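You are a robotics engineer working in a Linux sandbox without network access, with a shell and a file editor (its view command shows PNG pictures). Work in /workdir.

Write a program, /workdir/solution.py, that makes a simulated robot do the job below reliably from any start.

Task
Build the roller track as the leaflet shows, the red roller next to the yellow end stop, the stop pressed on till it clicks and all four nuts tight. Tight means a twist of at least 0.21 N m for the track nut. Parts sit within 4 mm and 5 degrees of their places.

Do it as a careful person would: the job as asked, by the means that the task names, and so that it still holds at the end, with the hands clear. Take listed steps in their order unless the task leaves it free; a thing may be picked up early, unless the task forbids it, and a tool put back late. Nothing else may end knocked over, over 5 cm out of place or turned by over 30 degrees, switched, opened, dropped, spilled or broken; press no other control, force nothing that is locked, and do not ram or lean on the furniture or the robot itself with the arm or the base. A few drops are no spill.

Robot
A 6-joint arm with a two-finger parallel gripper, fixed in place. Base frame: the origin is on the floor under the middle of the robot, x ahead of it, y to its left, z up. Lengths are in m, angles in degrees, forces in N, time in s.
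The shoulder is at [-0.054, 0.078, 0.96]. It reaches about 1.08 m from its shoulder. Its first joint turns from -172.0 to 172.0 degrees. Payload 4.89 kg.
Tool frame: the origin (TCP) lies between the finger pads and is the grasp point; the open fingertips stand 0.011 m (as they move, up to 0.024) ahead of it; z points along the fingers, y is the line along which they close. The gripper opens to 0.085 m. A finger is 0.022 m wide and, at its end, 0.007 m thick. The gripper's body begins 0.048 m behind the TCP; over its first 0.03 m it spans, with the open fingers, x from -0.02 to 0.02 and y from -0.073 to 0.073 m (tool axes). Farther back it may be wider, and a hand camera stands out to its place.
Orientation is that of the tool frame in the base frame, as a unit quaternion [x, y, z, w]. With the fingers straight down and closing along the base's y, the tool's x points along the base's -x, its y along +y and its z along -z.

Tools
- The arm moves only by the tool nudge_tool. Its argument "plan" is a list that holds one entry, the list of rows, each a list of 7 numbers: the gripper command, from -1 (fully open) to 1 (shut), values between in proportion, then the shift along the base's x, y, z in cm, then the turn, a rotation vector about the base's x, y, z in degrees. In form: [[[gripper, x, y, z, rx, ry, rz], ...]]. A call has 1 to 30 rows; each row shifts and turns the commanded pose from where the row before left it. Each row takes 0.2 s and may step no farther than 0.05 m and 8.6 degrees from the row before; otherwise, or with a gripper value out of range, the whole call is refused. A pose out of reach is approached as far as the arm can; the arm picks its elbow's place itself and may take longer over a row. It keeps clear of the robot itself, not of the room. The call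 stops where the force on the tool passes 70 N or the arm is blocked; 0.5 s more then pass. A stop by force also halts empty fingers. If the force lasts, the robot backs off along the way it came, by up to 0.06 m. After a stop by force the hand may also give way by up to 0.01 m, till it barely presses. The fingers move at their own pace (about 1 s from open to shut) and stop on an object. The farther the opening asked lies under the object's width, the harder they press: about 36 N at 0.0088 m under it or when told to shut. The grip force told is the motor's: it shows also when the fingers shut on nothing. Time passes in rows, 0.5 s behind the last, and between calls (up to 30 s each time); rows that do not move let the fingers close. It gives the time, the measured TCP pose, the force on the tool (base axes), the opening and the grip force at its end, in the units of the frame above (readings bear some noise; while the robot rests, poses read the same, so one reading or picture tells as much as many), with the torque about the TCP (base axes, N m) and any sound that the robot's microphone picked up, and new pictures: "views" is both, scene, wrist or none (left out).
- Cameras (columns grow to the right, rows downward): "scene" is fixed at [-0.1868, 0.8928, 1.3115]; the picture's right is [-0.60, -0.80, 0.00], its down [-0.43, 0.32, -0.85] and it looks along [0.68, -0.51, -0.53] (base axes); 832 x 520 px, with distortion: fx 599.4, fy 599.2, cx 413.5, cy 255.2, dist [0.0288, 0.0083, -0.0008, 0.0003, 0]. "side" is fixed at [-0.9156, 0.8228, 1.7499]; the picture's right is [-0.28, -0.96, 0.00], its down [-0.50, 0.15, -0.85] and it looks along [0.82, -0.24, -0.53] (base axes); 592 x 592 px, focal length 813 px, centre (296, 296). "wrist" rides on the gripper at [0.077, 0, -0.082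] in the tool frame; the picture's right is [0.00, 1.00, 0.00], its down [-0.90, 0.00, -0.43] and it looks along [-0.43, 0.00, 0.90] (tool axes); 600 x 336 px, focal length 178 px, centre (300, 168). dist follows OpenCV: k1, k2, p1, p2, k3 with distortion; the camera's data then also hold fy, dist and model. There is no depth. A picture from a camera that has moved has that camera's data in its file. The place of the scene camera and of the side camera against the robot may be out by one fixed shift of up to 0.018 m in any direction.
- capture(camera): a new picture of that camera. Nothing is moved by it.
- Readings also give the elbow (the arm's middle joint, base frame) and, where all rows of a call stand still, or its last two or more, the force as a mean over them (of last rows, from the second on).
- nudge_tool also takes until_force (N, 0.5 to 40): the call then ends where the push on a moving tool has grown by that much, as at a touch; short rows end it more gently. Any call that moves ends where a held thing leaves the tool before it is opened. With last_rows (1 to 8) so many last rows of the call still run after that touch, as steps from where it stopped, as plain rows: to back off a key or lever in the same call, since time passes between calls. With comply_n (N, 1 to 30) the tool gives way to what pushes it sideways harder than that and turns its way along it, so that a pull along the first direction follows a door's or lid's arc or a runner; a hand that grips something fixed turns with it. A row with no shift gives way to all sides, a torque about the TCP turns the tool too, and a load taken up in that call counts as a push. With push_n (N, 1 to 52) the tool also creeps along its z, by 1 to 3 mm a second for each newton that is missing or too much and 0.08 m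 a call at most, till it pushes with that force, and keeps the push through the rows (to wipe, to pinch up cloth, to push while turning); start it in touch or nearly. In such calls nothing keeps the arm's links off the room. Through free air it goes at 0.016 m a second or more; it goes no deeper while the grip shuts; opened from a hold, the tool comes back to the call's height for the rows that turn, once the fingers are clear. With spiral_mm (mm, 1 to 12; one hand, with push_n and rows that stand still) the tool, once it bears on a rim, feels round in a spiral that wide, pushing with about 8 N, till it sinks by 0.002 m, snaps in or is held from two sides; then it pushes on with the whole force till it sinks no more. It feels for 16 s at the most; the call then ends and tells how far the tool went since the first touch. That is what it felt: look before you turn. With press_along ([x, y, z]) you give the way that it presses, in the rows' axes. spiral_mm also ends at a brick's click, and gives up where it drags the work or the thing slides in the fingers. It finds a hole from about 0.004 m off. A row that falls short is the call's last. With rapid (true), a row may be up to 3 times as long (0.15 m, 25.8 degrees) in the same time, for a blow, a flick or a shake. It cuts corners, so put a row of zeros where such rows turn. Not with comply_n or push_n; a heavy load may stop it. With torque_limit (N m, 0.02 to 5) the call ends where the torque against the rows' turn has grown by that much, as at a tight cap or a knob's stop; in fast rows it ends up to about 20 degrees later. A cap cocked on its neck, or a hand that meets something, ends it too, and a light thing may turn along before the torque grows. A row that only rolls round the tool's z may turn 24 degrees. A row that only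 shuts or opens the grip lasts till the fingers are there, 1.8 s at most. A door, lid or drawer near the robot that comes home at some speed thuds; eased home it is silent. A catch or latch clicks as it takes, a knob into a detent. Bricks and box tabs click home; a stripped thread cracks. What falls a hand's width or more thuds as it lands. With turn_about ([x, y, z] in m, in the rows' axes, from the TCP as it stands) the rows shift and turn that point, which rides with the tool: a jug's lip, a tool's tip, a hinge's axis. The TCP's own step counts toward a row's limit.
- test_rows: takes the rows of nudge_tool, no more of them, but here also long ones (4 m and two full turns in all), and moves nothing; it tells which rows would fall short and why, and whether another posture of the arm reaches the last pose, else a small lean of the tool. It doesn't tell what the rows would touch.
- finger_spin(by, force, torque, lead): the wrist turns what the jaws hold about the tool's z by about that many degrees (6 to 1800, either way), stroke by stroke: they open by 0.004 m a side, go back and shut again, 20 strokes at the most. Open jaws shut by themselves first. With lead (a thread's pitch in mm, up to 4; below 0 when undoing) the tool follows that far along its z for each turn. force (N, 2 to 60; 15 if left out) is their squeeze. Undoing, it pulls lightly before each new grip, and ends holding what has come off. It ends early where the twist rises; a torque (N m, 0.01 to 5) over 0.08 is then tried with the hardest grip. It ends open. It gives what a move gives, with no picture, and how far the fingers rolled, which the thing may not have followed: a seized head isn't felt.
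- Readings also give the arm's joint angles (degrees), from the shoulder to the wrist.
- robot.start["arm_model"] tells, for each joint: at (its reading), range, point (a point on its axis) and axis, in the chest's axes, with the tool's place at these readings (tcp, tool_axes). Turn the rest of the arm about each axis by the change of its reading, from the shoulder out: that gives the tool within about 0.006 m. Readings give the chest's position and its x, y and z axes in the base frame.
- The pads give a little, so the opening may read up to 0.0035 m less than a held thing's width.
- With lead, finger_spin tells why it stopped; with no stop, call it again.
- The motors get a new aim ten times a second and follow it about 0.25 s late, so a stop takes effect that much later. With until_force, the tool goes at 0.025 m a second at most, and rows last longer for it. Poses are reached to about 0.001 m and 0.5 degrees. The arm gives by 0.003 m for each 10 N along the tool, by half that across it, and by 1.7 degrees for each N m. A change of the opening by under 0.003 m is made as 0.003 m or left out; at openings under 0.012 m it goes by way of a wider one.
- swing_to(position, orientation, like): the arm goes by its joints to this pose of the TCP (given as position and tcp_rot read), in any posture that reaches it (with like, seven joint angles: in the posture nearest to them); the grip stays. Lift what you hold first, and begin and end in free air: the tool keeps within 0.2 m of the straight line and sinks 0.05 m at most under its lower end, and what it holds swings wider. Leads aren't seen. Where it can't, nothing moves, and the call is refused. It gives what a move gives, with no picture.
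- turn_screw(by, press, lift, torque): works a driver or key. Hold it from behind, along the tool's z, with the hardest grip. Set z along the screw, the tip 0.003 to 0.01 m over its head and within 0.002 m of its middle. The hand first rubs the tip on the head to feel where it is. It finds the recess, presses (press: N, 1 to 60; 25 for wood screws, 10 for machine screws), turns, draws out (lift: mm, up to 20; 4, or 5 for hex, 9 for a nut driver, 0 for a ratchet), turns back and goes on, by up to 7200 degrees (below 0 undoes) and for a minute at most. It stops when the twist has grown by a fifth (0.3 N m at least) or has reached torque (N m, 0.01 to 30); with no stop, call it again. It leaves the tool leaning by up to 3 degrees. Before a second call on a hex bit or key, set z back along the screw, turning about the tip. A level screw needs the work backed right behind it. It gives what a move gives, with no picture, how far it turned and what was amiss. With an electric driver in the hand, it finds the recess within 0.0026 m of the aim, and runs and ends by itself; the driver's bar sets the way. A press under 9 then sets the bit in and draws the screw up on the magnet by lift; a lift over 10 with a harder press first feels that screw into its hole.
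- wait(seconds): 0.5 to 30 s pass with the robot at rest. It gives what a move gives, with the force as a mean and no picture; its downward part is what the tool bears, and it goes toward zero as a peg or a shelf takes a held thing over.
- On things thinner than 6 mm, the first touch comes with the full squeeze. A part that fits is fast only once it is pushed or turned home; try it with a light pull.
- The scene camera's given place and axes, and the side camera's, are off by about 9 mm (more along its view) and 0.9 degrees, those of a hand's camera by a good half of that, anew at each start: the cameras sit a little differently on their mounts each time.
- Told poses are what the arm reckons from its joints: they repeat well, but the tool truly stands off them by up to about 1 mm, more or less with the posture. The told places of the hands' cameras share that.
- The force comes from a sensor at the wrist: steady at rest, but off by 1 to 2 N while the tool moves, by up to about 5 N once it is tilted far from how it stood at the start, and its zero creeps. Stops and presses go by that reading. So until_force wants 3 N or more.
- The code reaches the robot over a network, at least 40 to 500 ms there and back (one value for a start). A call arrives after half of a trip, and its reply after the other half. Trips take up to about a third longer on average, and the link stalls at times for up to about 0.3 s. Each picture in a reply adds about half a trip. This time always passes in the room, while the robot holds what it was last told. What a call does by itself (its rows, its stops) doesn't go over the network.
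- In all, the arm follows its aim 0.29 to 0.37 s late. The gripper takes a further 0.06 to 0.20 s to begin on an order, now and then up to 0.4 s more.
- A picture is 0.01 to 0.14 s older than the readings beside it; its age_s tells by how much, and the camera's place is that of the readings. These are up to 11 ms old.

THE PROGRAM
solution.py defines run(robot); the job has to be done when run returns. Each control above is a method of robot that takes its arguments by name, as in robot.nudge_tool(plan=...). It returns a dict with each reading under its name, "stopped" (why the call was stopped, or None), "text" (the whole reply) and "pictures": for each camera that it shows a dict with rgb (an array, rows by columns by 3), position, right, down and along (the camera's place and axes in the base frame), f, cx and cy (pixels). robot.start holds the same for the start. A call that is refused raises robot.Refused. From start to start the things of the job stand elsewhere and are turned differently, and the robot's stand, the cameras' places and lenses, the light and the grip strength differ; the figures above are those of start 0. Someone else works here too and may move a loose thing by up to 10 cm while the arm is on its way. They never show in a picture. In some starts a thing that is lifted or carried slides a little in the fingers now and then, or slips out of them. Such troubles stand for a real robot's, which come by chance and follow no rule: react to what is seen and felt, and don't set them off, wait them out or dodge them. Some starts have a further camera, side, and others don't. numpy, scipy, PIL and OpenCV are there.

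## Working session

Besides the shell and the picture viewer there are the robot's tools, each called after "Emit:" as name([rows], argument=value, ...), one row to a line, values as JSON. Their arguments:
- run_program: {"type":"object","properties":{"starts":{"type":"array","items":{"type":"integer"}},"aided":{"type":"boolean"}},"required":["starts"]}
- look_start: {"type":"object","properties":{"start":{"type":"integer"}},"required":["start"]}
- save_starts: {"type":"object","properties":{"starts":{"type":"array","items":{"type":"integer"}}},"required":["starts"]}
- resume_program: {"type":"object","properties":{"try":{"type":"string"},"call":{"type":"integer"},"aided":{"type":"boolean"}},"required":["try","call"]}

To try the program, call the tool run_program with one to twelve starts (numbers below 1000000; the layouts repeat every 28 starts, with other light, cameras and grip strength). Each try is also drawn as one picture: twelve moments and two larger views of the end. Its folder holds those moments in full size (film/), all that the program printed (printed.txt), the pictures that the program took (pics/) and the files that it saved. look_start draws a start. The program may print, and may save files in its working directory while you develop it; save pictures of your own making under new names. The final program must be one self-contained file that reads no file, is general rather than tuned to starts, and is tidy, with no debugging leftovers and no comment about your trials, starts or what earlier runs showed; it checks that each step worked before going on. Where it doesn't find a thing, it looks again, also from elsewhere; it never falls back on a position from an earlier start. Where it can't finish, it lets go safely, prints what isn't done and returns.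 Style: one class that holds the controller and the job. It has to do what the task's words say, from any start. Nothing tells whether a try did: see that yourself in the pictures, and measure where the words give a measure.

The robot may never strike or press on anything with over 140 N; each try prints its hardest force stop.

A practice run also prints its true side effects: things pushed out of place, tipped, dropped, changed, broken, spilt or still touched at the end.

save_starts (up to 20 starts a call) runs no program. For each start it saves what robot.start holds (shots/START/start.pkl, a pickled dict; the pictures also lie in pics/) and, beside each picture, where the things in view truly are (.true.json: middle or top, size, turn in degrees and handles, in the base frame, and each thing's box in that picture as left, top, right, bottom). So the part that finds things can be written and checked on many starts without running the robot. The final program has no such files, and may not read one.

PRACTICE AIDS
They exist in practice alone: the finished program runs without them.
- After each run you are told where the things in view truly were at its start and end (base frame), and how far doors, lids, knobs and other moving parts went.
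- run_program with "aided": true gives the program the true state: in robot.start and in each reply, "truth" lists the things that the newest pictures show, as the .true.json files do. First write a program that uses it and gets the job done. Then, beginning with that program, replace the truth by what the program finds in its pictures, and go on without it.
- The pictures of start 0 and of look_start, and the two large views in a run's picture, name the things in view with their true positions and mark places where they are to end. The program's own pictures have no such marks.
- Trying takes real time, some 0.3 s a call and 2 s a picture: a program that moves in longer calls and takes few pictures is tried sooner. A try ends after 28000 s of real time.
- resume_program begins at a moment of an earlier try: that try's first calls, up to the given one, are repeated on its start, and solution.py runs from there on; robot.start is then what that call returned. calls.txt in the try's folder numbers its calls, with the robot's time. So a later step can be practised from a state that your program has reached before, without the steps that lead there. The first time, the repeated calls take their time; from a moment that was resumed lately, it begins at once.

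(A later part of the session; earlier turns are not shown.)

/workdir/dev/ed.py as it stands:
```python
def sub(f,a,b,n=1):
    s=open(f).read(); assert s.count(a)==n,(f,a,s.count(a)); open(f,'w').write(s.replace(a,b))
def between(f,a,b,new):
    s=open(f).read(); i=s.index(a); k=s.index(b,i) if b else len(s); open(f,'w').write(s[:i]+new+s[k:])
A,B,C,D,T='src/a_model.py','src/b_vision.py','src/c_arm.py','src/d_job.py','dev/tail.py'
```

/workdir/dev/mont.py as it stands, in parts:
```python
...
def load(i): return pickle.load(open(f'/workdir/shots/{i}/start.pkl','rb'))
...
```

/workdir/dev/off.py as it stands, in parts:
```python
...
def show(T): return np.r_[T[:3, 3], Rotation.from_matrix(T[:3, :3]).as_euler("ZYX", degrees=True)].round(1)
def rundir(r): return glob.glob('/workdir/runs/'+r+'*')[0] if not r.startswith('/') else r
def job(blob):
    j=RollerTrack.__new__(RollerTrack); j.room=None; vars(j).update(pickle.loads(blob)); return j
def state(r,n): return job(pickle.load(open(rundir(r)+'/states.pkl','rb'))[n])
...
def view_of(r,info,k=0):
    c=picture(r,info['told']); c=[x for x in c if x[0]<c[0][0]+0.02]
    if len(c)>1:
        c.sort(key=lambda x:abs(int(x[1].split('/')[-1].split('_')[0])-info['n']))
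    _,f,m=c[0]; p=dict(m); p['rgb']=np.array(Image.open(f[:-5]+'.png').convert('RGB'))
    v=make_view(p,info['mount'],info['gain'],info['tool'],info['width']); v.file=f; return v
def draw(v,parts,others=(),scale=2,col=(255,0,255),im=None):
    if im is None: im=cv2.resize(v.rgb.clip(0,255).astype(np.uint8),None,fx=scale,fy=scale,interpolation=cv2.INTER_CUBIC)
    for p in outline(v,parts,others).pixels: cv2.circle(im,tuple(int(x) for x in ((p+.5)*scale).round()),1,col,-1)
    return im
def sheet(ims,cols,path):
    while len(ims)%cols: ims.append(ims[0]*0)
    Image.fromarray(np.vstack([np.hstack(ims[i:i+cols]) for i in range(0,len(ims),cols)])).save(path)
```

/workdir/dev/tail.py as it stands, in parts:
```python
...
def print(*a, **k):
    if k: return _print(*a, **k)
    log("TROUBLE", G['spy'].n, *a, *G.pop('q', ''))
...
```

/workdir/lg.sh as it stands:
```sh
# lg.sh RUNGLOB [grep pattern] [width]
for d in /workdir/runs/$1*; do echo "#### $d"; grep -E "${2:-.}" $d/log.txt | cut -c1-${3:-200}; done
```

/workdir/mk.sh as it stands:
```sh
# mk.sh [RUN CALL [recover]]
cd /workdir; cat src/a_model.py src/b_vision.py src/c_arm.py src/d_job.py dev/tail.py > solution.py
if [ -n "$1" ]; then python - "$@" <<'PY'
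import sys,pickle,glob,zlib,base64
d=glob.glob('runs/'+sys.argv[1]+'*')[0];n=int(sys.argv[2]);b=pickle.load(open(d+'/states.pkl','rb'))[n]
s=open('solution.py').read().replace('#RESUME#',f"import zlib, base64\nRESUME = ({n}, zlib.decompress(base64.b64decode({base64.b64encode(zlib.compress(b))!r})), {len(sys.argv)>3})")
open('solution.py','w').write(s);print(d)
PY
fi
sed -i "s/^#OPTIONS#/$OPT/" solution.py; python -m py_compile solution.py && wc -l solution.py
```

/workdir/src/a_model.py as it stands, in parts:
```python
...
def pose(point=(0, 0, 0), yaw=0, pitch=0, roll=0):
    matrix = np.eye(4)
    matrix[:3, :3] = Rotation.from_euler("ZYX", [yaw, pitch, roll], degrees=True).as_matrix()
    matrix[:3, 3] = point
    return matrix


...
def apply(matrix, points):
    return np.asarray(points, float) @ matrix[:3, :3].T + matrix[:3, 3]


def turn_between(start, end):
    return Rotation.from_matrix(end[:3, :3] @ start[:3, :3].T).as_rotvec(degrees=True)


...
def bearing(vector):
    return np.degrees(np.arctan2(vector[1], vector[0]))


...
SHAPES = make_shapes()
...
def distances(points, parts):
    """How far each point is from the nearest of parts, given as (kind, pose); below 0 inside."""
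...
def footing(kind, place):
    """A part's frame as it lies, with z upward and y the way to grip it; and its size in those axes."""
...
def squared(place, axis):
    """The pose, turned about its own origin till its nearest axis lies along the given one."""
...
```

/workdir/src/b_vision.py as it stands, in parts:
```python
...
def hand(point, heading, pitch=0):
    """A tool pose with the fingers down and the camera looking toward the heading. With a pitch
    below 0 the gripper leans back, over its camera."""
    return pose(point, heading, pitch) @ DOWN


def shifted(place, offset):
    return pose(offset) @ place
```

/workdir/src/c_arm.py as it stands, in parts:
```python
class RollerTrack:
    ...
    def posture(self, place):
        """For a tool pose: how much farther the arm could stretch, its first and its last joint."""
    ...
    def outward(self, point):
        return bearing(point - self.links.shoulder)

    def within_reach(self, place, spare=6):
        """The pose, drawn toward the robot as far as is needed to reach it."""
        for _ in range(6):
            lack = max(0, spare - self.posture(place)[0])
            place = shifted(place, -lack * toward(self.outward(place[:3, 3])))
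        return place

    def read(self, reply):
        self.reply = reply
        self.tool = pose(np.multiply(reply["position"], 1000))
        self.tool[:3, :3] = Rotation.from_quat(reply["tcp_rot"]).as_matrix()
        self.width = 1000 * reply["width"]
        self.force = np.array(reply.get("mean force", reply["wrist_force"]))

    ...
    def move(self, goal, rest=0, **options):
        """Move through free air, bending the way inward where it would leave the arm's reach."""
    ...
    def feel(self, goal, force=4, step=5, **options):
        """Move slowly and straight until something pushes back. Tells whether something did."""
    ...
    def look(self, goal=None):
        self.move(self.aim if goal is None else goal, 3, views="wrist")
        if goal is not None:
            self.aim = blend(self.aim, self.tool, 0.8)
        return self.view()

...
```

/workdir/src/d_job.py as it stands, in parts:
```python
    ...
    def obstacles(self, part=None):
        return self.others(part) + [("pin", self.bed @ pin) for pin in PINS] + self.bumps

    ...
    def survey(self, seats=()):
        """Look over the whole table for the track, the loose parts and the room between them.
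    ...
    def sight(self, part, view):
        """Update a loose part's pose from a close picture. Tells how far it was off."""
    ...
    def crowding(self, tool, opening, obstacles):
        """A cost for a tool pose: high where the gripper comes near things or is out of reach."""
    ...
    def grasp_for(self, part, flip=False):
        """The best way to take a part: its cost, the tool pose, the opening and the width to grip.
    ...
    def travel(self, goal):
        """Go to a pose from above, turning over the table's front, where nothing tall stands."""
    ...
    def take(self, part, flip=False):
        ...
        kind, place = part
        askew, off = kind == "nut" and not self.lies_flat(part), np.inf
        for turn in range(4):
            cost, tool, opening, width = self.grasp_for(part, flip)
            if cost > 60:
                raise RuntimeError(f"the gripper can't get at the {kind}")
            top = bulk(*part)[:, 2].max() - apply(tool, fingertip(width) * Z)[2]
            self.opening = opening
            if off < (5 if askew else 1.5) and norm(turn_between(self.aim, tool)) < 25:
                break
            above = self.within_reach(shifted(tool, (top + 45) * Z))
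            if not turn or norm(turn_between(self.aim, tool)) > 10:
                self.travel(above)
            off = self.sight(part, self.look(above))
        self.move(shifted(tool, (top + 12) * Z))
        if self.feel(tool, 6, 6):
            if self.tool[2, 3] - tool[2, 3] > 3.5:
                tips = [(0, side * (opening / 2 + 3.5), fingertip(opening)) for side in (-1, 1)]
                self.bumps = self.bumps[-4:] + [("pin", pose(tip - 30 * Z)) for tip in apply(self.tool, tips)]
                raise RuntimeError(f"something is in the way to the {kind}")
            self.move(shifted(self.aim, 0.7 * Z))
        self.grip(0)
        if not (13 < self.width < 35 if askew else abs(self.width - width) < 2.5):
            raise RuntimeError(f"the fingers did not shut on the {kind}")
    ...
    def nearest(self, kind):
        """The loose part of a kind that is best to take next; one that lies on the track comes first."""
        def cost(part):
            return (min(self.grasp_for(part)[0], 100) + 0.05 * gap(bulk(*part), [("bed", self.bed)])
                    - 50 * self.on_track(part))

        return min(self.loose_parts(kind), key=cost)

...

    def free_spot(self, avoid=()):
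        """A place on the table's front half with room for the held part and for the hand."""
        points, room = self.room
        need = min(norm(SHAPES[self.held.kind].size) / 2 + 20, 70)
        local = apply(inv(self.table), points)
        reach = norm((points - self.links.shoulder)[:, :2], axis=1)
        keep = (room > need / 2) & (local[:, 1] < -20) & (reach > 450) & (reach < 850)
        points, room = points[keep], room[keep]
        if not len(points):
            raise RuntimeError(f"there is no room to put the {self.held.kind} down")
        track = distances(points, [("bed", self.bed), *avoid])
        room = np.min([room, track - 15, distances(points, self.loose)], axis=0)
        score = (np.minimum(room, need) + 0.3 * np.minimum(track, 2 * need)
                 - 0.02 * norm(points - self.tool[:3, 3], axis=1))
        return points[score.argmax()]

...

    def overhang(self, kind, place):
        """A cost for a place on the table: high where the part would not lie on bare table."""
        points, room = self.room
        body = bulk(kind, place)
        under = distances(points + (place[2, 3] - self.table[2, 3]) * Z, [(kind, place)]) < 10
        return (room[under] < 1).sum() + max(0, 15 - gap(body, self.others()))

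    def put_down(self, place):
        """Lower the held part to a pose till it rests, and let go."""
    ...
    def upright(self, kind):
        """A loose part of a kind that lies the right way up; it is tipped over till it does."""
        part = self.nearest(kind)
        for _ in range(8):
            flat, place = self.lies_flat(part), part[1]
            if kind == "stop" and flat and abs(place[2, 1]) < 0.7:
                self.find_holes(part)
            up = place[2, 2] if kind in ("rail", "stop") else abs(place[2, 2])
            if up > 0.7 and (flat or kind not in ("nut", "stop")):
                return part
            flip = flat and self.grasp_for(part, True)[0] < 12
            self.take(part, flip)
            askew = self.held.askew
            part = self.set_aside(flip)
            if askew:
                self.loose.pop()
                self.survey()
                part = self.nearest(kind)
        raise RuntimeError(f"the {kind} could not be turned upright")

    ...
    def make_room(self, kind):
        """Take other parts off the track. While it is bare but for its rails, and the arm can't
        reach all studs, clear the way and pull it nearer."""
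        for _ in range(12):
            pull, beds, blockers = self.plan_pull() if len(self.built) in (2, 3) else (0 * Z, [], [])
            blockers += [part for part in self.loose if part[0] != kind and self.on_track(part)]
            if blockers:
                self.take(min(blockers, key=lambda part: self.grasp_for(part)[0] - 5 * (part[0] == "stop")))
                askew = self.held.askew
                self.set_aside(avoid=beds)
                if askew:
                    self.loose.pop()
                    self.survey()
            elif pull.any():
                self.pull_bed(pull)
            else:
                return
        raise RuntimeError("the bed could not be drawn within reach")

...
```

```bash
cd /workdir && cp -r src src_bak3 && cat > /tmp/e.py <<'EOF'
exec(open('dev/ed.py').read())
between(D,'    def free_spot(','    def overhang(','''    def free_spots(self, avoid):
        """Places on the table's front half with room for the held part and for the hand, each
        with a cost."""
        points, room = self.room
        need = min(norm(SHAPES[self.held.kind].size) / 2 + 20, 70)
        local = apply(inv(self.table), points)
        reach = norm((points - self.links.shoulder)[:, :2], axis=1)
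        keep = (room > need / 2) & (local[:, 1] < -20) & (reach > 400) & (reach < 850)
        points, room = points[keep], room[keep]
        if not len(points):
            raise RuntimeError(f"there is no room to put the {self.held.kind} down")
        track = distances(points, [("bed", self.bed), *avoid])
        room = np.min([room, track - 15, distances(points, self.loose)], axis=0)
        costs = (0.02 * norm(points - self.tool[:3, 3], axis=1) - np.minimum(room, need)
                 - 0.3 * np.minimum(track, 2 * need)) / 3
        spots = []
        while len(spots) < 4 and costs.min() < np.inf:
            spots.append((costs.min(), points[costs.argmin()]))
            costs[norm(points - spots[-1][1], axis=1) < 70] = np.inf
        return spots

    def set_aside(self, flip=False, avoid=()):
        """Set the held part on a free spot of the table, tipped by a quarter turn if asked, and
        so that it can be tipped further if it has to be."""
        kind, held = self.held.kind, self.held
        tool = inv(footing(kind, held.home)[0]) @ held.home @ inv(held.grip)
        lean = np.degrees(np.arcsin(tool[2, 0]))
        best = np.inf, held.home
        for (cost, spot), turn in product(self.free_spots(avoid), range(-135, 136, 15)):
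            place = squared(hand(spot, self.outward(spot) + turn, lean - 90 * flip) @ held.grip, Z)
            place[:3, 3] = spot + footing(kind, place)[1][2] / 2 * Z
            cost += 0.01 * abs(turn) + self.overhang(kind, place)
            if cost < best[0]:
                cost += self.crowding(place @ inv(held.grip), held.opening, self.obstacles())
            if cost < best[0] and abs(place[2, 2]) < 0.7:
                cost += sum(min(self.grasp_for((kind, place @ pose(roll=roll)), True)[0], 25)
                            for roll in ((0, 180) if kind == "stop" else (0,)))
            best = min(best, (cost, place), key=lambda option: option[0])
        part = self.put_down(best[1])
        if held.askew:
            self.loose.pop()
            self.survey()
            return self.nearest(kind)
        return part

''')
sub(D,'''            askew = self.held.askew
            part = self.set_aside(flip)
            if askew:
                self.loose.pop()
                self.survey()
                part = self.nearest(kind)
''','''            part = self.set_aside(flip)
''')
sub(D,'''                askew = self.held.askew
                self.set_aside(avoid=beds)
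                if askew:
                    self.loose.pop()
                    self.survey()
''','''                self.set_aside(avoid=beds)
''')
between(D,'''            if off < (5 if askew else 1.5)''','''        if self.feel(tool, 6, 6):''','''            above = hand(tool[:3, 3], bearing(tool[:3, 1]) - 90) if flip else tool
            above = self.within_reach(shifted(above, (top + 45) * Z))
            if off < (5 if askew else 1.5) and norm(turn_between(self.aim, above)) < 25:
                break
            if not turn or norm(turn_between(self.aim, above)) > 10:
                self.travel(above)
            off = self.sight(part, self.look(above))
        if flip:
            self.move(shifted(tool, (top + 45) * Z))
        self.move(shifted(tool, (top + 12) * Z))
''')
EOF
python /tmp/e.py && cat > /tmp/t.py <<'EOF'
exec(open('/workdir/dev/off.py').read())
ims=[]
for r,n in (('019_start0',(84,85,86)),('019_start13',(211,212,213))):
  for F in pickle.load(open(rundir(r)+'/fits.pkl','rb')):
    if F['who']=='check_hold' and n[0]-3<=F['n']<=n[-1]:
        v=view_of(r,F['views'][0]); print(F['n'],F['quality'],v.file)
        im=draw(v,F['parts'],col=(255,0,0),scale=1.5); im=draw(v,[(k,F['motion']@p) for k,p in F['parts']],col=(0,255,0),scale=1.5,im=im); ims.append(im)
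sheet(ims[1:3],2,'v/a.png')
EOF
python /tmp/t.py
```

```text
82 0.3674921880165736 /workdir/runs/019_start0/pics/104_wrist.json
82 0.4496026188135147 /workdir/runs/019_start0/pics/104_wrist.json
209 0.6973684210526316 /workdir/runs/019_start13/pics/247_wrist.json
```

View /workdir/v/a.png

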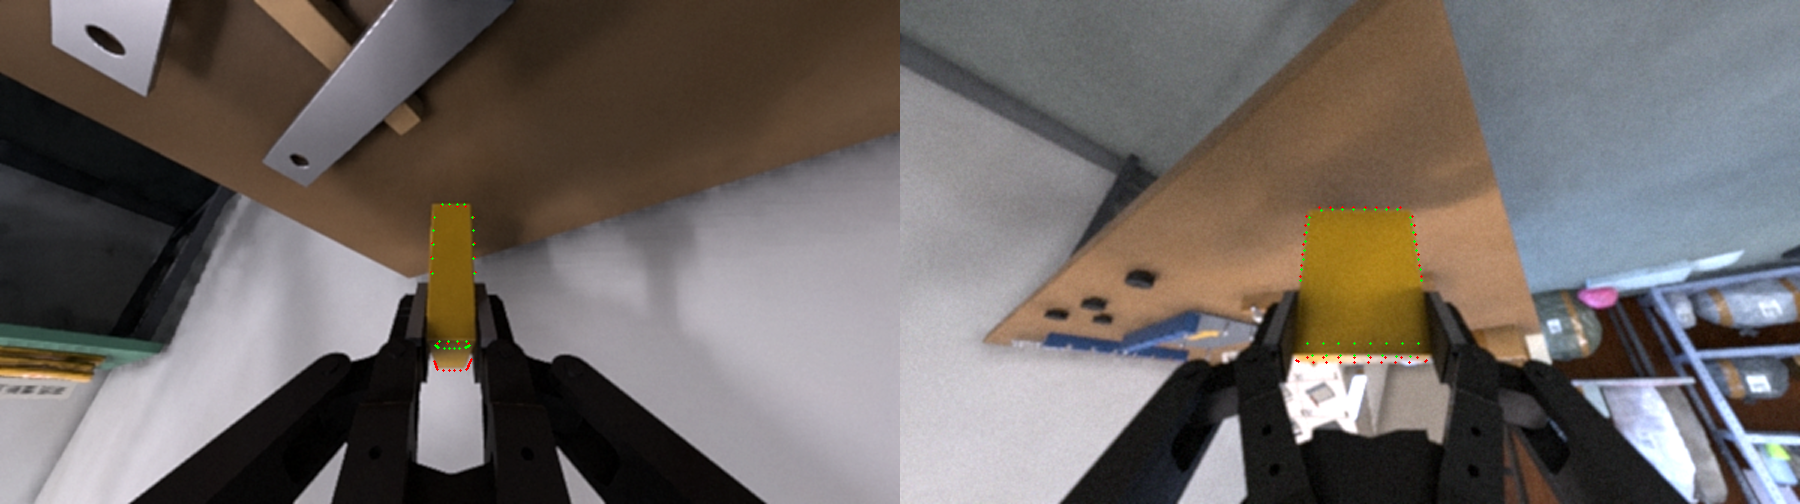

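```bash
cd /workdir && cat > /tmp/e.py <<'EOF'
exec(open('dev/ed.py').read())
between(D,'''        kind, held = self.held.kind, self.held

        def over(height):''','''            raise RuntimeError(f"the {kind} did not come to rest")''','''        kind, held = self.held.kind, self.held
        tool = place @ inv(held.grip)
        self.travel(shifted(tool, 30 * Z))
        self.move(shifted(tool, 16 * Z))
        if not self.feel(shifted(tool, -10 * Z), 4, 3):
''')
EOF
python /tmp/e.py && OPT="" sh mk.sh
```

```text
1626 solution.py
```

Emit:
run_program(starts=[108,109,110,111,112,113], aided=true)

```text
start 108: the program ran to its end; ended at 1089 s after 477 calls; force stops 0; side effects: none; picture: runs/020_start108/film.png
truly, at the start (base frame, m): track bed middle [0.612, 0.532, 0.769], turned -45.0 degrees; side rail middle [0.74, 0.391, 0.755], turned 44.0 degrees; keeper bar middle [0.867, 0.282, 0.755], turned 36.0 degrees; side rail middle [0.739, 0.301, 0.755], turned 43.0 degrees; keeper bar middle [0.9, 0.236, 0.755], turned 36.0 degrees; track roller middle [0.315, 0.733, 0.76], turned -30.0 degrees; track roller middle [0.353, 0.711, 0.76], turned -30.0 degrees; track roller middle [0.39, 0.689, 0.76], turned -30.0 degrees; track roller middle [0.204, 0.798, 0.76], turned -30.0 degrees; track roller middle [0.241, 0.776, 0.76], turned -30.0 degrees; brake roller middle [0.278, 0.754, 0.76], turned -30.0 degrees; track nut middle [0.462, 0.476, 0.748], turned -38.0 degrees; track nut middle [0.418, 0.521, 0.748], turned -33.0 degrees; track nut middle [0.514, 0.433, 0.748], turned 37.0 degrees; track nut middle [0.428, 0.425, 0.748], turned 54.0 degrees; end stop middle [0.556, 0.287, 0.749], turned 89.0 degrees
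truly, at the end (base frame, m): track bed middle [0.612, 0.532, 0.769], turned -45.0 degrees; side rail middle [0.549, 0.47, 0.763], turned -45.0 degrees; keeper bar middle [0.674, 0.594, 0.781], turned -45.0 degrees; side rail middle [0.673, 0.595, 0.763], turned -45.0 degrees; keeper bar middle [0.55, 0.47, 0.781], turned -45.0 degrees; track roller middle [0.596, 0.547, 0.772], turned -45.0 degrees; track roller middle [0.565, 0.578, 0.772], turned -45.0 degrees; track roller middle [0.534, 0.608, 0.772], turned -45.0 degrees; track roller middle [0.656, 0.487, 0.772], turned -45.0 degrees; track roller middle [0.626, 0.518, 0.772], turned -45.0 degrees; brake roller middle [0.687, 0.457, 0.772], turned -45.0 degrees; track nut middle [0.646, 0.374, 0.792], turned -171.0 degrees; track nut middle [0.577, 0.69, 0.792], turned 12.0 degrees; track nut middle [0.453, 0.565, 0.792], turned 143.0 degrees; track nut middle [0.77, 0.498, 0.792], turned -2.0 degrees; end stop middle [0.712, 0.432, 0.779], turned 135.0 degrees

start 109: the program ran to its end; ended at 1256 s after 521 calls; force stops 0; side effects: none; picture: runs/020_start109/film.png
truly, at the start (base frame, m): track bed middle [0.929, -0.077, 0.769], turned -93.0 degrees; side rail middle [0.891, -0.308, 0.755], turned 4.0 degrees; keeper bar middle [0.902, -0.46, 0.755], turned -4.0 degrees; side rail middle [0.922, -0.367, 0.755], turned -4.0 degrees; keeper bar middle [0.898, -0.516, 0.755], turned -4.0 degrees; track roller middle [0.859, 0.235, 0.76], turned -100.0 degrees; track roller middle [0.852, 0.193, 0.76], turned -100.0 degrees; track roller middle [0.845, 0.151, 0.76], turned -100.0 degrees; track roller middle [0.881, 0.363, 0.76], turned -100.0 degrees; track roller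 middle [0.873, 0.32, 0.76], turned -100.0 degrees; brake roller middle [0.866, 0.278, 0.76], turned -100.0 degrees; track nut middle [0.773, 0.033, 0.748], turned -103.0 degrees; track nut middle [0.706, 0.063, 0.748], turned -117.0 degrees; track nut middle [0.736, -0.08, 0.748], turned 104.0 degrees; track nut middle [0.708, -0.021, 0.748], turned -112.0 degrees; end stop middle [0.702, -0.194, 0.749], turned -61.0 degrees
truly, at the end (base frame, m): track bed middle [0.855, -0.073, 0.769], turned -94.0 degrees; side rail middle [0.767, -0.067, 0.763], turned -94.0 degrees; keeper bar middle [0.942, -0.077, 0.781], turned -93.0 degrees; side rail middle [0.943, -0.077, 0.763], turned -93.0 degrees; keeper bar middle [0.767, -0.067, 0.781], turned -93.0 degrees; track roller middle [0.856, -0.051, 0.772], turned -94.0 degrees; track roller middle [0.859, -0.008, 0.772], turned -94.0 degrees; track roller middle [0.861, 0.036, 0.772], turned -94.0 degrees; track roller middle [0.851, -0.136, 0.772], turned -94.0 degrees; track roller middle [0.853, -0.093, 0.772], turned -94.0 degrees; brake roller middle [0.848, -0.179, 0.772], turned -93.0 degrees; track nut middle [0.935, -0.214, 0.792], turned -174.0 degrees; track nut middle [0.951, 0.058, 0.792], turned -93.0 degrees; track nut middle [0.759, -0.203, 0.792], turned -8.0 degrees; track nut middle [0.776, 0.068, 0.792], turned 10.0 degrees; end stop middle [0.847, -0.213, 0.779], turned -94.0 degrees

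start 110: the program ran to its end; ended at 1275 s after 576 calls; force stops 0; side effects: none; picture: runs/020_start110/film.png
truly, at the start (base frame, m): track bed middle [0.575, -0.476, 0.769], turned -134.0 degrees; side rail middle [0.387, -0.603, 0.755], turned -45.0 degrees; keeper bar middle [0.287, -0.706, 0.755], turned -42.0 degrees; side rail middle [0.462, -0.769, 0.755], turned -48.0 degrees; keeper bar middle [0.249, -0.748, 0.755], turned -42.0 degrees; track roller middle [0.809, -0.266, 0.76], turned -146.0 degrees; track roller middle [0.773, -0.29, 0.76], turned -146.0 degrees; track roller middle [0.738, -0.313, 0.76], turned -146.0 degrees; track roller middle [0.916, -0.194, 0.76], turned -146.0 degrees; track roller middle [0.881, -0.218, 0.76], turned -146.0 degrees; brake roller middle [0.845, -0.242, 0.76], turned -146.0 degrees; track nut middle [0.605, -0.233, 0.748], turned 174.0 degrees; track nut middle [0.51, -0.29, 0.748], turned -127.0 degrees; track nut middle [0.376, -0.364, 0.748], turned 66.0 degrees; track nut middle [0.326, -0.42, 0.748], turned -1.0 degrees; end stop middle [0.383, -0.473, 0.749], turned -39.0 degrees
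truly, at the end (base frame, m): track bed middle [0.551, -0.345, 0.769], turned -95.0 degrees; side rail middle [0.464, -0.337, 0.763], turned -95.0 degrees; keeper bar middle [0.639, -0.352, 0.781], turned -95.0 degrees; side rail middle [0.639, -0.352, 0.763], turned -95.0 degrees; keeper bar middle [0.463, -0.337, 0.781], turned -95.0 degrees; track roller middle [0.552, -0.324, 0.772], turned -95.0 degrees; track roller middle [0.555, -0.281, 0.772], turned -95.0 degrees; track roller middle [0.56, -0.238, 0.772], turned -95.0 degrees; track roller middle [0.545, -0.409, 0.772], turned -95.0 degrees; track roller middle [0.548, -0.366, 0.772], turned -95.0 degrees; brake roller middle [0.541, -0.451, 0.772], turned -95.0 degrees; track nut middle [0.65, -0.217, 0.792], turned -136.0 degrees; track nut middle [0.474, -0.202, 0.792], turned 16.0 degrees; track nut middle [0.452, -0.473, 0.792], turned -26.0 degrees; track nut middle [0.627, -0.488, 0.792], turned -5.0 degrees; end stop middle [0.539, -0.485, 0.779], turned 85.0 degrees

start 111: the program ran to its end; ended at 1102 s after 494 calls; force stops 0; side effects: none; picture: runs/020_start111/film.png
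truly, at the start (base frame, m): track bed middle [0.922, -0.085, 0.769], turned -87.0 degrees; side rail middle [0.891, -0.29, 0.755], turned 3.0 degrees; keeper bar middle [0.947, -0.386, 0.755], turned 7.0 degrees; side rail middle [0.846, -0.595, 0.755], turned 8.0 degrees; keeper bar middle [0.953, -0.441, 0.755], turned 7.0 degrees; track roller middle [0.81, 0.229, 0.76], turned -65.0 degrees; track roller middle [0.828, 0.19, 0.76], turned -65.0 degrees; track roller middle [0.847, 0.151, 0.76], turned -65.0 degrees; track roller middle [0.755, 0.346, 0.76], turned -65.0 degrees; track roller middle [0.773, 0.307, 0.76], turned -65.0 degrees; brake roller middle [0.791, 0.268, 0.76], turned -65.0 degrees; track nut middle [0.681, 0.058, 0.748], turned 21.0 degrees; track nut middle [0.738, 0.012, 0.748], turned -34.0 degrees; track nut middle [0.753, -0.062, 0.748], turned -32.0 degrees; track nut middle [0.682, -0.085, 0.748], turned 100.0 degrees; end stop middle [0.724, -0.186, 0.749], turned -89.0 degrees
truly, at the end (base frame, m): track bed middle [0.838, -0.089, 0.769], turned -87.0 degrees; side rail middle [0.749, -0.093, 0.763], turned -87.0 degrees; keeper bar middle [0.926, -0.084, 0.781], turned -87.0 degrees; side rail middle [0.926, -0.083, 0.763], turned -87.0 degrees; keeper bar middle [0.75, -0.093, 0.781], turned -87.0 degrees; track roller middle [0.836, -0.067, 0.772], turned -87.0 degrees; track roller middle [0.834, -0.023, 0.772], turned -87.0 degrees; track roller middle [0.831, 0.02, 0.772], turned -87.0 degrees; track roller middle [0.84, -0.152, 0.772], turned -87.0 degrees; track roller middle [0.838, -0.109, 0.772], turned -87.0 degrees; brake roller middle [0.843, -0.196, 0.772], turned -87.0 degrees; track nut middle [0.743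, 0.042, 0.792], turned 116.0 degrees; track nut middle [0.933, -0.22, 0.792], turned -81.0 degrees; track nut middle [0.758, -0.229, 0.792], turned -141.0 degrees; track nut middle [0.919, 0.052, 0.792], turned 154.0 degrees; end stop middle [0.744, -0.502, 0.749], turned -36.0 degrees
FAILED RuntimeError: a stop is not in place

start 112: the program ran to its end; ended at 1178 s after 468 calls; force stops 0; side effects: none; picture: runs/020_start112/film.png
truly, at the start (base frame, m): track bed middle [0.651, 0.454, 0.769], turned -44.0 degrees; side rail middle [0.785, 0.285, 0.755], turned 49.0 degrees; keeper bar middle [0.857, 0.122, 0.755], turned 49.0 degrees; side rail middle [0.753, 0.184, 0.755], turned 45.0 degrees; keeper bar middle [0.899, 0.085, 0.755], turned 49.0 degrees; track roller middle [0.351, 0.632, 0.76], turned -53.0 degrees; track roller middle [0.377, 0.598, 0.76], turned -53.0 degrees; track roller middle [0.404, 0.564, 0.76], turned -53.0 degrees; track roller middle [0.273, 0.734, 0.76], turned -53.0 degrees; track roller middle [0.299, 0.7, 0.76], turned -53.0 degrees; brake roller middle [0.325, 0.666, 0.76], turned -53.0 degrees; track nut middle [0.442, 0.422, 0.748], turned -175.0 degrees; track nut middle [0.413, 0.367, 0.748], turned 21.0 degrees; track nut middle [0.507, 0.302, 0.748], turned -45.0 degrees; track nut middle [0.496, 0.401, 0.748], turned -24.0 degrees; end stop middle [0.594, 0.234, 0.749], turned 152.0 degrees
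truly, at the end (base frame, m): track bed middle [0.651, 0.454, 0.769], turned -44.0 degrees; side rail middle [0.59, 0.391, 0.763], turned -44.0 degrees; keeper bar middle [0.711, 0.518, 0.781], turned -44.0 degrees; side rail middle [0.712, 0.518, 0.763], turned -44.0 degrees; keeper bar middle [0.59, 0.391, 0.781], turned -44.0 degrees; track roller middle [0.636, 0.469, 0.772], turned -44.0 degrees; track roller middle [0.604, 0.5, 0.772], turned -44.0 degrees; track roller middle [0.573, 0.528, 0.772], turned -44.0 degrees; track roller middle [0.698, 0.41, 0.772], turned -44.0 degrees; track roller middle [0.666, 0.44, 0.772], turned -44.0 degrees; brake roller middle [0.729, 0.381, 0.772], turned -44.0 degrees; track nut middle [0.613, 0.612, 0.792], turned -128.0 degrees; track nut middle [0.81, 0.424, 0.792], turned -60.0 degrees; track nut middle [0.688, 0.297, 0.792], turned -164.0 degrees; track nut middle [0.491, 0.484, 0.792], turned 108.0 degrees; end stop middle [0.753, 0.357, 0.779], turned -44.0 degrees

start 113: the program ran to its end; ended at 1370 s after 571 calls; force stops 0; side effects: none; picture: runs/020_start113/film.png
truly, at the start (base frame, m): track bed middle [0.728, 0.504, 0.769], turned -42.0 degrees; side rail middle [0.812, 0.297, 0.755], turned 48.0 degrees; keeper bar middle [0.997, 0.28, 0.755], turned 45.0 degrees; side rail middle [0.898, 0.311, 0.755], turned 45.0 degrees; keeper bar middle [1.037, 0.241, 0.755], turned 45.0 degrees; track roller middle [0.45, 0.734, 0.76], turned -17.0 degrees; track roller middle [0.491, 0.721, 0.76], turned -17.0 degrees; track roller middle [0.532, 0.708, 0.76], turned -17.0 degrees; track roller middle [0.327, 0.772, 0.76], turned -17.0 degrees; track roller middle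 [0.368, 0.76, 0.76], turned -17.0 degrees; brake roller middle [0.409, 0.747, 0.76], turned -17.0 degrees; track nut middle [0.482, 0.469, 0.748], turned -27.0 degrees; track nut middle [0.389, 0.476, 0.748], turned -28.0 degrees; track nut middle [0.55, 0.433, 0.748], turned -29.0 degrees; track nut middle [0.633, 0.377, 0.748], turned 120.0 degrees; end stop middle [0.687, 0.295, 0.749], turned -87.0 degrees
truly, at the end (base frame, m): track bed middle [0.689, 0.469, 0.769], turned -42.0 degrees; side rail middle [0.629, 0.404, 0.763], turned -42.0 degrees; keeper bar middle [0.748, 0.534, 0.781], turned -42.0 degrees; side rail middle [0.747, 0.535, 0.763], turned -42.0 degrees; keeper bar middle [0.63, 0.404, 0.781], turned -42.0 degrees; track roller middle [0.672, 0.483, 0.772], turned -42.0 degrees; track roller middle [0.64, 0.513, 0.772], turned -42.0 degrees; track roller middle [0.608, 0.541, 0.772], turned -42.0 degrees; track roller middle [0.735, 0.426, 0.772], turned -42.0 degrees; track roller middle [0.703, 0.455, 0.772], turned -42.0 degrees; brake roller middle [0.767, 0.397, 0.772], turned -42.0 degrees; track nut middle [0.529, 0.495, 0.792], turned 72.0 degrees; track nut middle [0.849, 0.443, 0.792], turned -99.0 degrees; track nut middle [0.731, 0.313, 0.792], turned -146.0 degrees; track nut middle [0.647, 0.626, 0.792], turned -169.0 degrees; end stop middle [0.793, 0.375, 0.779], turned -42.0 degrees
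```

```bash
cd /workdir && sh lg.sh 020 'TROUBLE|!!|survey|pull_bed|tighten|lower False|put_down|find_holes|press|DONE|Error' 230
```

```text
#### /workdir/runs/020_start108
14 survey 98s missing [] new rail [190 -10 16 89 0 0] rail [253 -74 16 88 0 0] roller [-268 -47 21 104 0 0] roller [-310 -58 21 104 0 0] roller [-351 -68 21 105 0 0] roller [-477 -100 20 104 0 0] red roller [-394 -78 20 104 0 0] b
287 tighten fingers rolled: 0.0 618.3
325 tighten fingers rolled: 7.0 726.5
363 tighten fingers rolled: 0.0 837.8
TROUBLE 370 Fitting a nut: the fingers did not shut on the nut. si.70
377 survey 2s missing [] new nut [31 -223 9 136 0 0] tr.60
413 tighten fingers rolled: 8.0 977.8
428 put_down [264.9 -191.1 42.0 178.0 -89.8 -24.1]
431 find_holes [264.2 -191.2 41.8 172.2 -89.8 161.8] si.81
444 put_down [263.8 -191.4 31.0 -116.2 -0.2 0.2]
447 find_holes [266.1 -186.6 30.7 -116.2 -0.2 0.2] si.99[4.9 1.8 -0.3 -0.0 -0.0]
   !! 474  ['heard: snap']
474 press [-3.1 -2.3 14.3] [140.9 0.0 93.9]
DONE
#### /workdir/runs/020_start109
14 survey 91s missing [] new rail [233 -25 16 97 0 0] rail [291 9 16 89 0 0] roller [-222 -100 21 84 0 0] roller [-437 -76 20 84 0 0] roller [-308 -89 21 84 0 0] roller [-265 -95 21 84 0 0] roller [-394 -80 20 84 0 0] red roller [
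52 put_down [329.1 -206.9 9.0 -12.7 0.1 89.8]
65 put_down [232.4 -216.0 8.0 162.8 0.0 0.0]
78 put_down [-232.1 -232.4 8.0 68.8 0.4 -0.0]
87 pull_bed [-80.0 5.0 0.0] [856.7 -72.9 741.3 -93.7] tr.76 tr.69
339 tighten fingers rolled: 9.0 764.3
375 tighten fingers rolled: 9.0 876.7
   !! 390 stopped in row 3: it sank and bears again, or is held from t []
414 tighten fingers rolled: 30.0 1005.8
452 tighten fingers rolled: 9.0 1124.8
467 put_down [328.3 -208.4 42.0 -158.9 -89.9 -49.1]
470 find_holes [328.3 -207.6 41.9 -152.4 -89.9 -54.7] si.84
483 put_down [327.8 -207.9 31.0 -117.9 0.1 0.2]
486 find_holes [328.1 -207.5 30.9 -117.7 0.1 0.2] si.77
   !! 518  ['heard: snap']
518 press [-6.7 1.2 28.6] [141.6 0.3 93.4]
DONE
#### /workdir/runs/020_start110
14 survey 105s missing [] new rail [222 -47 15 89 0 0] rail [289 124 15 86 0 -1] roller [-273 11 21 78 0 0] roller [-315 20 21 78 0 0] roller [-231 1 21 78 0 0] roller [-400 38 20 78 0 0] red roller [-358 30 20 78 0 0] bar [366 -4
232 lower False [-0.6 -88.6 58.2 -0.2 0.2 0.1] [-0.5 0.5 -0.5] ch.79
240 lower False [-0.3 -88.7 57.9 0.0 0.3 0.1] [-0.4 1.4 -1.2] ch.79
252 lower False [0.1 -87.8 54.0 0.4 -2.8 -0.1] [1.0 2.5 0.3] ch.67 ch.68[-0.4 -0.2 0.3 0.2 -2.6]
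TROUBLE 282 Fitting a nut: the fingers did not shut on the nut. si.64
289 survey 4s missing [] new nut [-267 -135 8 74 0 0] tr.59[0.1 -1.6 0.8 -0.0 -0.0]
   !! 302 stopped in row 3: it sank and bears again, or is held from t []
326 tighten fingers rolled: 8.0 663.5
364 tighten fingers rolled: 5.0 772.0
TROUBLE 366 Fitting a nut: the nut does not sit right. tr.77 co.58[0.7 -1.9 -5.2 -0.0 -0.7]
372 survey 6s missing [] new nut [-136 84 53 17 88 0] tr.60
   !! 383 stopped in row 5: the held thing left the tool; the commande []
TROUBLE 383 Fitting a nut: it slipped out of the fingers.
390 survey 1s missing [] new nut [-160 47 51 -154 3 0] tr.55[-12.0 -20.3 0.5 8.1 -0.0]
398 tighten fingers rolled: 0.0 859.4 tr.68
TROUBLE 400 Fitting a nut: the nut does not sit right. tr.72 co.64[0.9 -2.3 -5.5 0.0 -0.1]
406 survey 5s missing [] new nut [-161 47 57 -25 79 180] tr.56
   !! 418 stopped in row 1: the held thing left the tool; the commande []
TROUBLE 418 Fitting a nut: it slipped out of the fingers.
425 survey 1s missing [] new nut [-239 -127 52 9 0 0] tr.50[-77.7 -77.8 0.5 30.9 -0.0]
433 tighten fingers rolled: 0.0 948.3 tr.72
471 tighten fingers rolled: 13.0 1056.5
509 tighten fingers rolled: 7.0 1166.2
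524 put_down [256.1 -120.5 42.0 177.8 -89.6 -20.3]
527 find_holes [255.4 -120.4 41.8 178.9 -89.6 158.4] si.79
540 put_down [256.1 -110.6 31.0 -112.1 0.1 -0.1]
543 find_holes [255.2 -110.6 30.9 -111.7 0.1 -0.1] si.93
   !! 573  ['heard: snap']
573 press [-3.4 4.8 28.4] [141.4 -0.2 93.5]
DONE
#### /workdir/runs/020_start111
14 survey 105s missing [] new rail [203 -41 15 90 0 0] rail [505 -102 16 95 0 0] roller [-280 -82 21 113 0 0] roller [-319 -99 21 113 0 0] roller [-240 -66 21 113 0 0] red roller [-359 -115 20 113 0 0] bar [357 14 16 94 0 0] bar [
52 put_down [407.9 -199.2 9.0 140.7 0.1 90.1]
65 put_down [-231.9 -215.7 8.0 53.1 0.2 0.0]
78 put_down [-288.2 -232.1 8.0 -131.0 0.1 0.0]
87 pull_bed [-88.0 -4.0 0.0] [842.4 -88.4 741.2 -86.7] tr.80 tr.60
95 pull_bed [-8.0 -0.0 0.0] [839.1 -88.2 741.4 -86.7] tr.83 tr.66
294 lower False [0.2 -87.6 54.3 0.3 -3.0 0.2] [-0.2 0.1 3.3] ch.69[0.2 0.1 -0.2 0.2 -2.4]
   !! 333 stopped in row 3: it sank and bears again, or is held from t []
355 tighten fingers rolled: 45.0 715.5
   !! 370 stopped in row 3: it sank and bears again, or is held from t []
394 tighten fingers rolled: 44.0 833.4
432 tighten fingers rolled: 16.0 946.7
468 tighten fingers rolled: 9.0 1049.1
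   !! 473 stopped in row 7: the arm was blocked (forearm on something  []
TROUBLE 473 Fitting a stop: the arm did not get where it was sent. si1.00
479 survey 1s missing [] new  tr.64
   !! 482 stopped in row 7: the arm was blocked (forearm on something  []
TROUBLE 482 Fitting a stop: the arm did not get where it was sent. si1.00
   !! 483 stopped in row 2: the arm was blocked; the commanded pose is []
TROUBLE 483 Fitting a stop: the arm did not get where it was sent.
   !! 484 stopped in row 2: the arm was blocked; the commanded pose is []
TROUBLE 484 Fitting a stop: the arm did not get where it was sent.
   !! 486 stopped in row 2: the arm was blocked (forearm on something  []
TROUBLE 486 Fitting a stop: the arm did not get where it was sent.
   !! 488 stopped in row 2: the arm was blocked; the commanded pose is []
TROUBLE 488 Fitting a stop: the arm did not get where it was sent.
   !! 491 stopped in row 2: the arm was blocked; the commanded pose is []
TROUBLE 491 Fitting a stop: the arm did not get where it was sent.
   !! 494 stopped in row 2: the arm was blocked; the commanded pose is []
TROUBLE 494 Fitting a stop: the arm did not get where it was sent.
    j.build(); log("DONE")
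    raise RuntimeError(f"a {kind} is not in place")
RuntimeError: a stop is not in place
#### /workdir/runs/020_start112
14 survey 97s missing [] new rail [214 -29 16 93 0 0] rail [261 -124 16 89 0 0] roller [-254 -93 22 81 0 0] roller [-467 -59 21 81 0 0] roller [-296 -84 22 81 0 0] red roller [-382 -72 20 81 0 0] bar [379 -98 16 93 0 0] bar [435 -
285 tighten fingers rolled: 0.0 669.0
323 tighten fingers rolled: 8.0 791.9
361 tighten fingers rolled: 21.0 919.3
399 tighten fingers rolled: 31.0 1041.5
415 put_down [-479.6 -215.0 42.0 -98.4 89.8 46.5]
418 find_holes [-479.4 -213.9 42.0 -111.7 89.8 -146.5] si1.00
431 put_down [-479.6 -215.2 31.0 125.1 0.0 0.0]
434 find_holes [-479.8 -214.8 31.0 124.9 0.0 0.0] si.85
   !! 465  ['heard: snap']
465 press [-7.0 -2.4 28.4] [141.4 -0.1 93.6]
DONE
#### /workdir/runs/020_start113
14 survey 104s missing [] new rail [200 -98 16 90 0 0] rail [255 -31 16 87 0 0] roller [-282 21 21 114 0 0] roller [-360 -14 21 114 0 0] roller [-321 3 21 114 0 0] roller [-479 -66 21 114 0 0] red roller [-400 -33 21 114 0 0] bar 
52 put_down [-312.0 -191.7 9.0 58.2 -0.2 89.9]
TROUBLE 58 Fitting a rail: the fingers did not shut on the nut. si.72
65 survey 8s missing [] new nut [-33 -209 9 -37 0 0] tr.68
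77 put_down [199.9 -223.6 8.0 -159.0 0.2 0.0]
86 pull_bed [-47.0 -37.0 0.0] [688.2 468.8 741.1 -42.1] tr.70 tr.75[1.8 0.5 0.8 -0.4 -0.0]
334 tighten fingers rolled: 51.0 720.0
372 tighten fingers rolled: 21.0 830.0
   !! 387 stopped in row 3: it sank and bears again, or is held from t []
411 tighten fingers rolled: 8.0 945.1
TROUBLE 413 Fitting a nut: the nut does not sit right. tr.76 co.31
419 survey 5s missing [] new nut [50 198 41 113 31 0] tr.55
432 lower False [139.9 -90.3 68.3 -32.9 -0.0 0.4] [0.1 -0.2 5.2]
437 lower False [141.5 -90.8 68.3 -32.9 0.0 0.2] [0.2 -0.4 5.3]
443 lower False [141.9 -90.3 68.4 -32.8 -0.1 0.3] [0.1 -0.3 5.3]
448 lower False [139.6 -90.9 68.4 -32.8 -0.1 0.0] [0.1 -0.4 5.4]
TROUBLE 449 Fitting a nut: the nut does not go in.
455 put_down [-234.4 -247.5 8.7 90.7 0.4 0.0]
461 survey 1s missing [] new nut [130 -141 52 -74 0 0] tr.57
469 tighten fingers rolled: 0.0 1136.3 tr.69
507 tighten fingers rolled: 16.0 1251.5
522 put_down [-512.3 -87.4 42.0 -148.1 -89.8 -6.5]
525 find_holes [-512.5 -86.6 41.7 -147.9 -89.8 -6.7] si.78
538 put_down [-512.4 -88.1 31.0 -64.4 0.1 0.2]
541 find_holes [-511.9 -88.3 31.1 -64.2 0.1 0.2] si1.00
   !! 568  ['heard: snap']
568 press [-1.3 -0.9 13.4] [141.2 0.4 93.8]
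DONE
```

```bash
cd /workdir && sh lg.sh 020_start111 . 200 | sed -n '/^468/,/^   !! 486/p'; grep -E '^(47[0-9]|48[0-6]) ' runs/020_start111/calls.txt | cut -c1-250; ls runs/020_start111/film; python - <<'EOF'
import pickle
s=pickle.load(open('/workdir/shots/0/start.pkl','rb'))
for k,v in s['arm_model'].items(): print(k,v)
EOF
```

```text
468 tighten fingers rolled: 9.0 1049.1
470 confirm nut 1051.7 tr.59 co.49
== 470 attempt stop 1051.7
   !! 473 stopped in row 7: the arm was blocked (forearm on something  []
TROUBLE 473 Fitting a stop: the arm did not get where it was sent. si1.00
== 473 free_the_hand  1061.4
479 survey 1s missing [] new  tr.64
   !! 482 stopped in row 7: the arm was blocked (forearm on something  []
TROUBLE 482 Fitting a stop: the arm did not get where it was sent. si1.00
== 482 free_the_hand  1088.0
   !! 483 stopped in row 2: the arm was blocked; the commanded pose is []
TROUBLE 483 Fitting a stop: the arm did not get where it was sent.
== 483 free_the_hand  1089.1
   !! 484 stopped in row 2: the arm was blocked; the commanded pose is []
TROUBLE 484 Fitting a stop: the arm did not get where it was sent.
== 484 free_the_hand  1090.0
   !! 486 stopped in row 2: the arm was blocked (forearm on something  []
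470 1051.7 s nudge_tool
471 1056.1 s nudge_tool
472 1058.5 s nudge_tool
473 1061.4 s nudge_tool
474 1062.6 s nudge_tool
475 1067.5 s nudge_tool
476 1070.1 s nudge_tool
477 1072.8 s nudge_tool
478 1075.4 s nudge_tool
479 1078.0 s nudge_tool
480 1084.3 s nudge_tool
481 1085.8 s nudge_tool
482 1088.0 s nudge_tool
483 1089.1 s nudge_tool
484 1090.0 s nudge_tool
485 1091.2 s nudge_tool
486 1092.1 s nudge_tool
00_0s.png
01_38s.png
02_100s.png
03_128s.png
04_184s.png
05_257s.png
06_355s.png
07_494s.png
08_682s.png
09_798s.png
10_947s.png
11_1102s.png
at [55.76, -2.67, 0.0, 114.9, 112.22, 89.99, 55.76]
range [[-170.0, 170.0], [-95.0, 112.0], [0.0, 0.0], [2.0, 164.0], [-66.0, 273.0], [-170.0, 170.0], [-175.0, 175.0]]
point [[0.06, 0.0, 0.0], [-0.0541, 0.0777, 0.0], [-0.0541, 0.0777, 0.0], [0.0431, -0.0124, 0.4245], [0.2473, 0.2876, 0.2762], [0.1423, 0.359, 0.2762], [0.1985, 0.4417, 0.1762]]
axis [[0.0, 0.0, 1.0], [-0.8267, 0.5627, 0.0], [0.0, 0.0, 0.0], [-0.8267, 0.5627, 0.0], [0.8267, -0.5627, 0.0], [-0.5627, -0.8267, 0.0003], [-0.0003, -0.0001, -1.0]]
slides [False, False, False, False, False, False, False]
tcp [0.1985, 0.4417, 0.0341]
tool_axes [[-1.0, 0.0001, 0.0003], [0.0001, 1.0, -0.0001], [-0.0003, -0.0001, -1.0]]
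```

View /workdir/runs/020_start111/film/11_1102s.png

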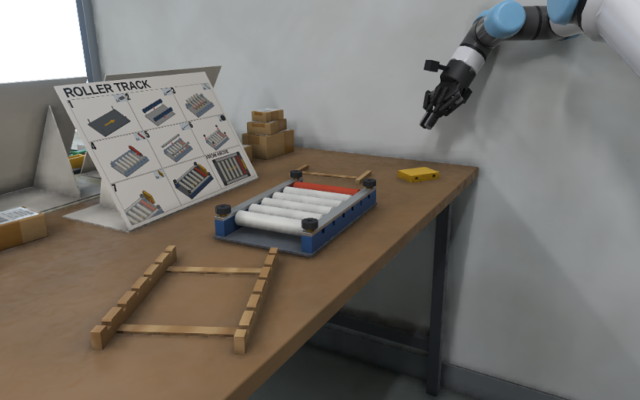

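```bash
cd /workdir && cat > /tmp/t.py <<'EOF'
exec(open('/workdir/dev/off.py').read())
for n in (470,473,483,484):
    j=state('020_start111',n)
    print(n,show(j.tool),np.round(j.posture(j.tool)), show(j.aim))
part=[p for p in j.loose if p[0]=='stop'][0]
c,tool,o,w=j.grasp_for(part,True); print(show(tool),np.round(j.posture(tool)),tool[:3,2])
EOF
python /tmp/t.py; cat runs/020_start111/printed.txt | tail -5
```

```text
470 [ 931.9 -218.6  902.6  143.9    0.  -179.9] [  7. -23.  13.] [ 932.  -218.7  902.6  143.9    0.  -179.9]
473 [ 727.1 -513.2  814.4   53.5  -38.  -179.8] [ 62. -57.  65.] [ 727.1 -513.2  814.4   53.5  -38.  -179.8]
483 [ 727.4 -522.9  822.8   53.6  -38.1 -179.4] [ 51. -57.  64.] [ 727.4 -522.9  822.8   53.6  -38.1 -179.4]
484 [ 727.6 -522.   827.3   53.5  -38.2 -179.1] [ 50. -57.  64.] [ 727.6 -522.   827.3   53.5  -38.2 -179.1]
[ 726.4 -526.8  762.6   53.6  -54.9 -179.9] [ 35. -60.  53.] [ 0.48412277  0.65940024 -0.57516646]
FAILED RuntimeError: a stop is not in place
```

View /workdir/runs/020_start109/film.png

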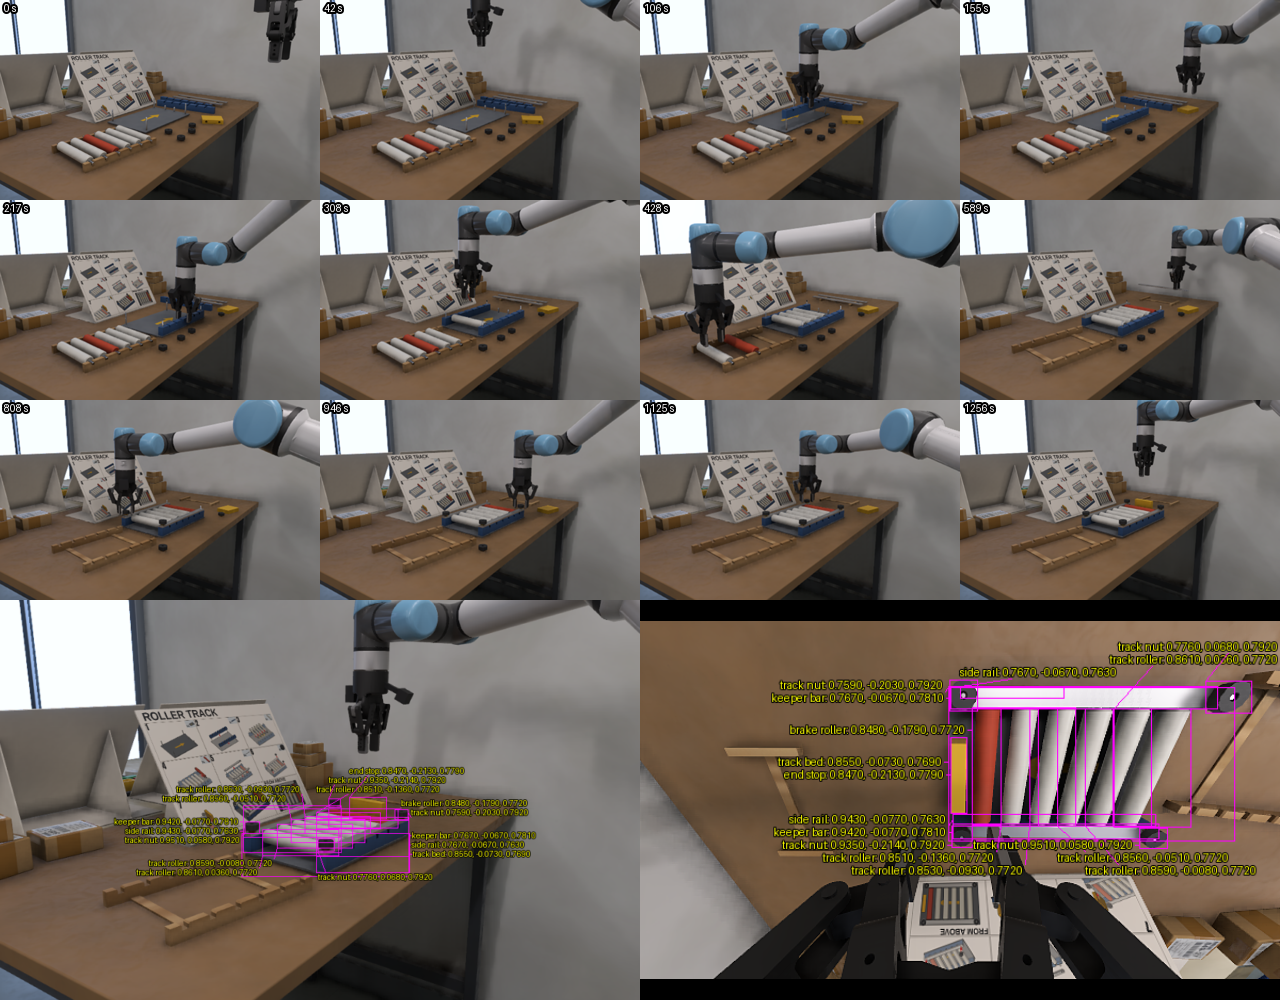

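```bash
cd /workdir && cat > /tmp/t.py <<'EOF'
exec(open('/workdir/dev/off.py').read())
for d in sorted(glob.glob('/workdir/runs/019*')+glob.glob('/workdir/runs/020*')):
    S=pickle.load(open(d+'/states.pkl','rb')); j=job(S[sorted(S)[1]])
    if j.room is None: j=job(S[sorted(S)[2]])
    p,r=j.room; l=apply(inv(j.table),p); k=(r>12)&(l[:,1]<-50)&(l[:,1]>-220)
    k2=(r>12)&(abs(l[:,0])<400)
    print(d[-12:],l[k,0].min().round(),l[k,0].max().round(),np.percentile(l[k2,1],1).round(),apply(inv(j.table),j.links.shoulder).round())
EOF
python /tmp/t.py
```

```text
s/019_start0 -592.0 584.0 -256.0 [-111. -736.  220.]
/019_start11 -592.0 584.0 -256.0 [-103. -848.  221.]
/019_start13 -592.0 584.0 -264.0 [ -29. -813.  220.]
/019_start20 -616.0 552.0 -264.0 [-241. -857.  220.]
020_start108 -600.0 568.0 -256.0 [ -16. -766.  220.]
020_start109 -576.0 608.0 -256.0 [ -26. -873.  220.]
020_start110 -576.0 592.0 -248.0 [  16. -702.  219.]
020_start111 -592.0 584.0 -256.0 [-128. -858.  219.]
020_start112 -592.0 584.0 -280.0 [-112. -737.  220.]
020_start113 -616.0 560.0 -248.0 [-163. -820.  220.]
```

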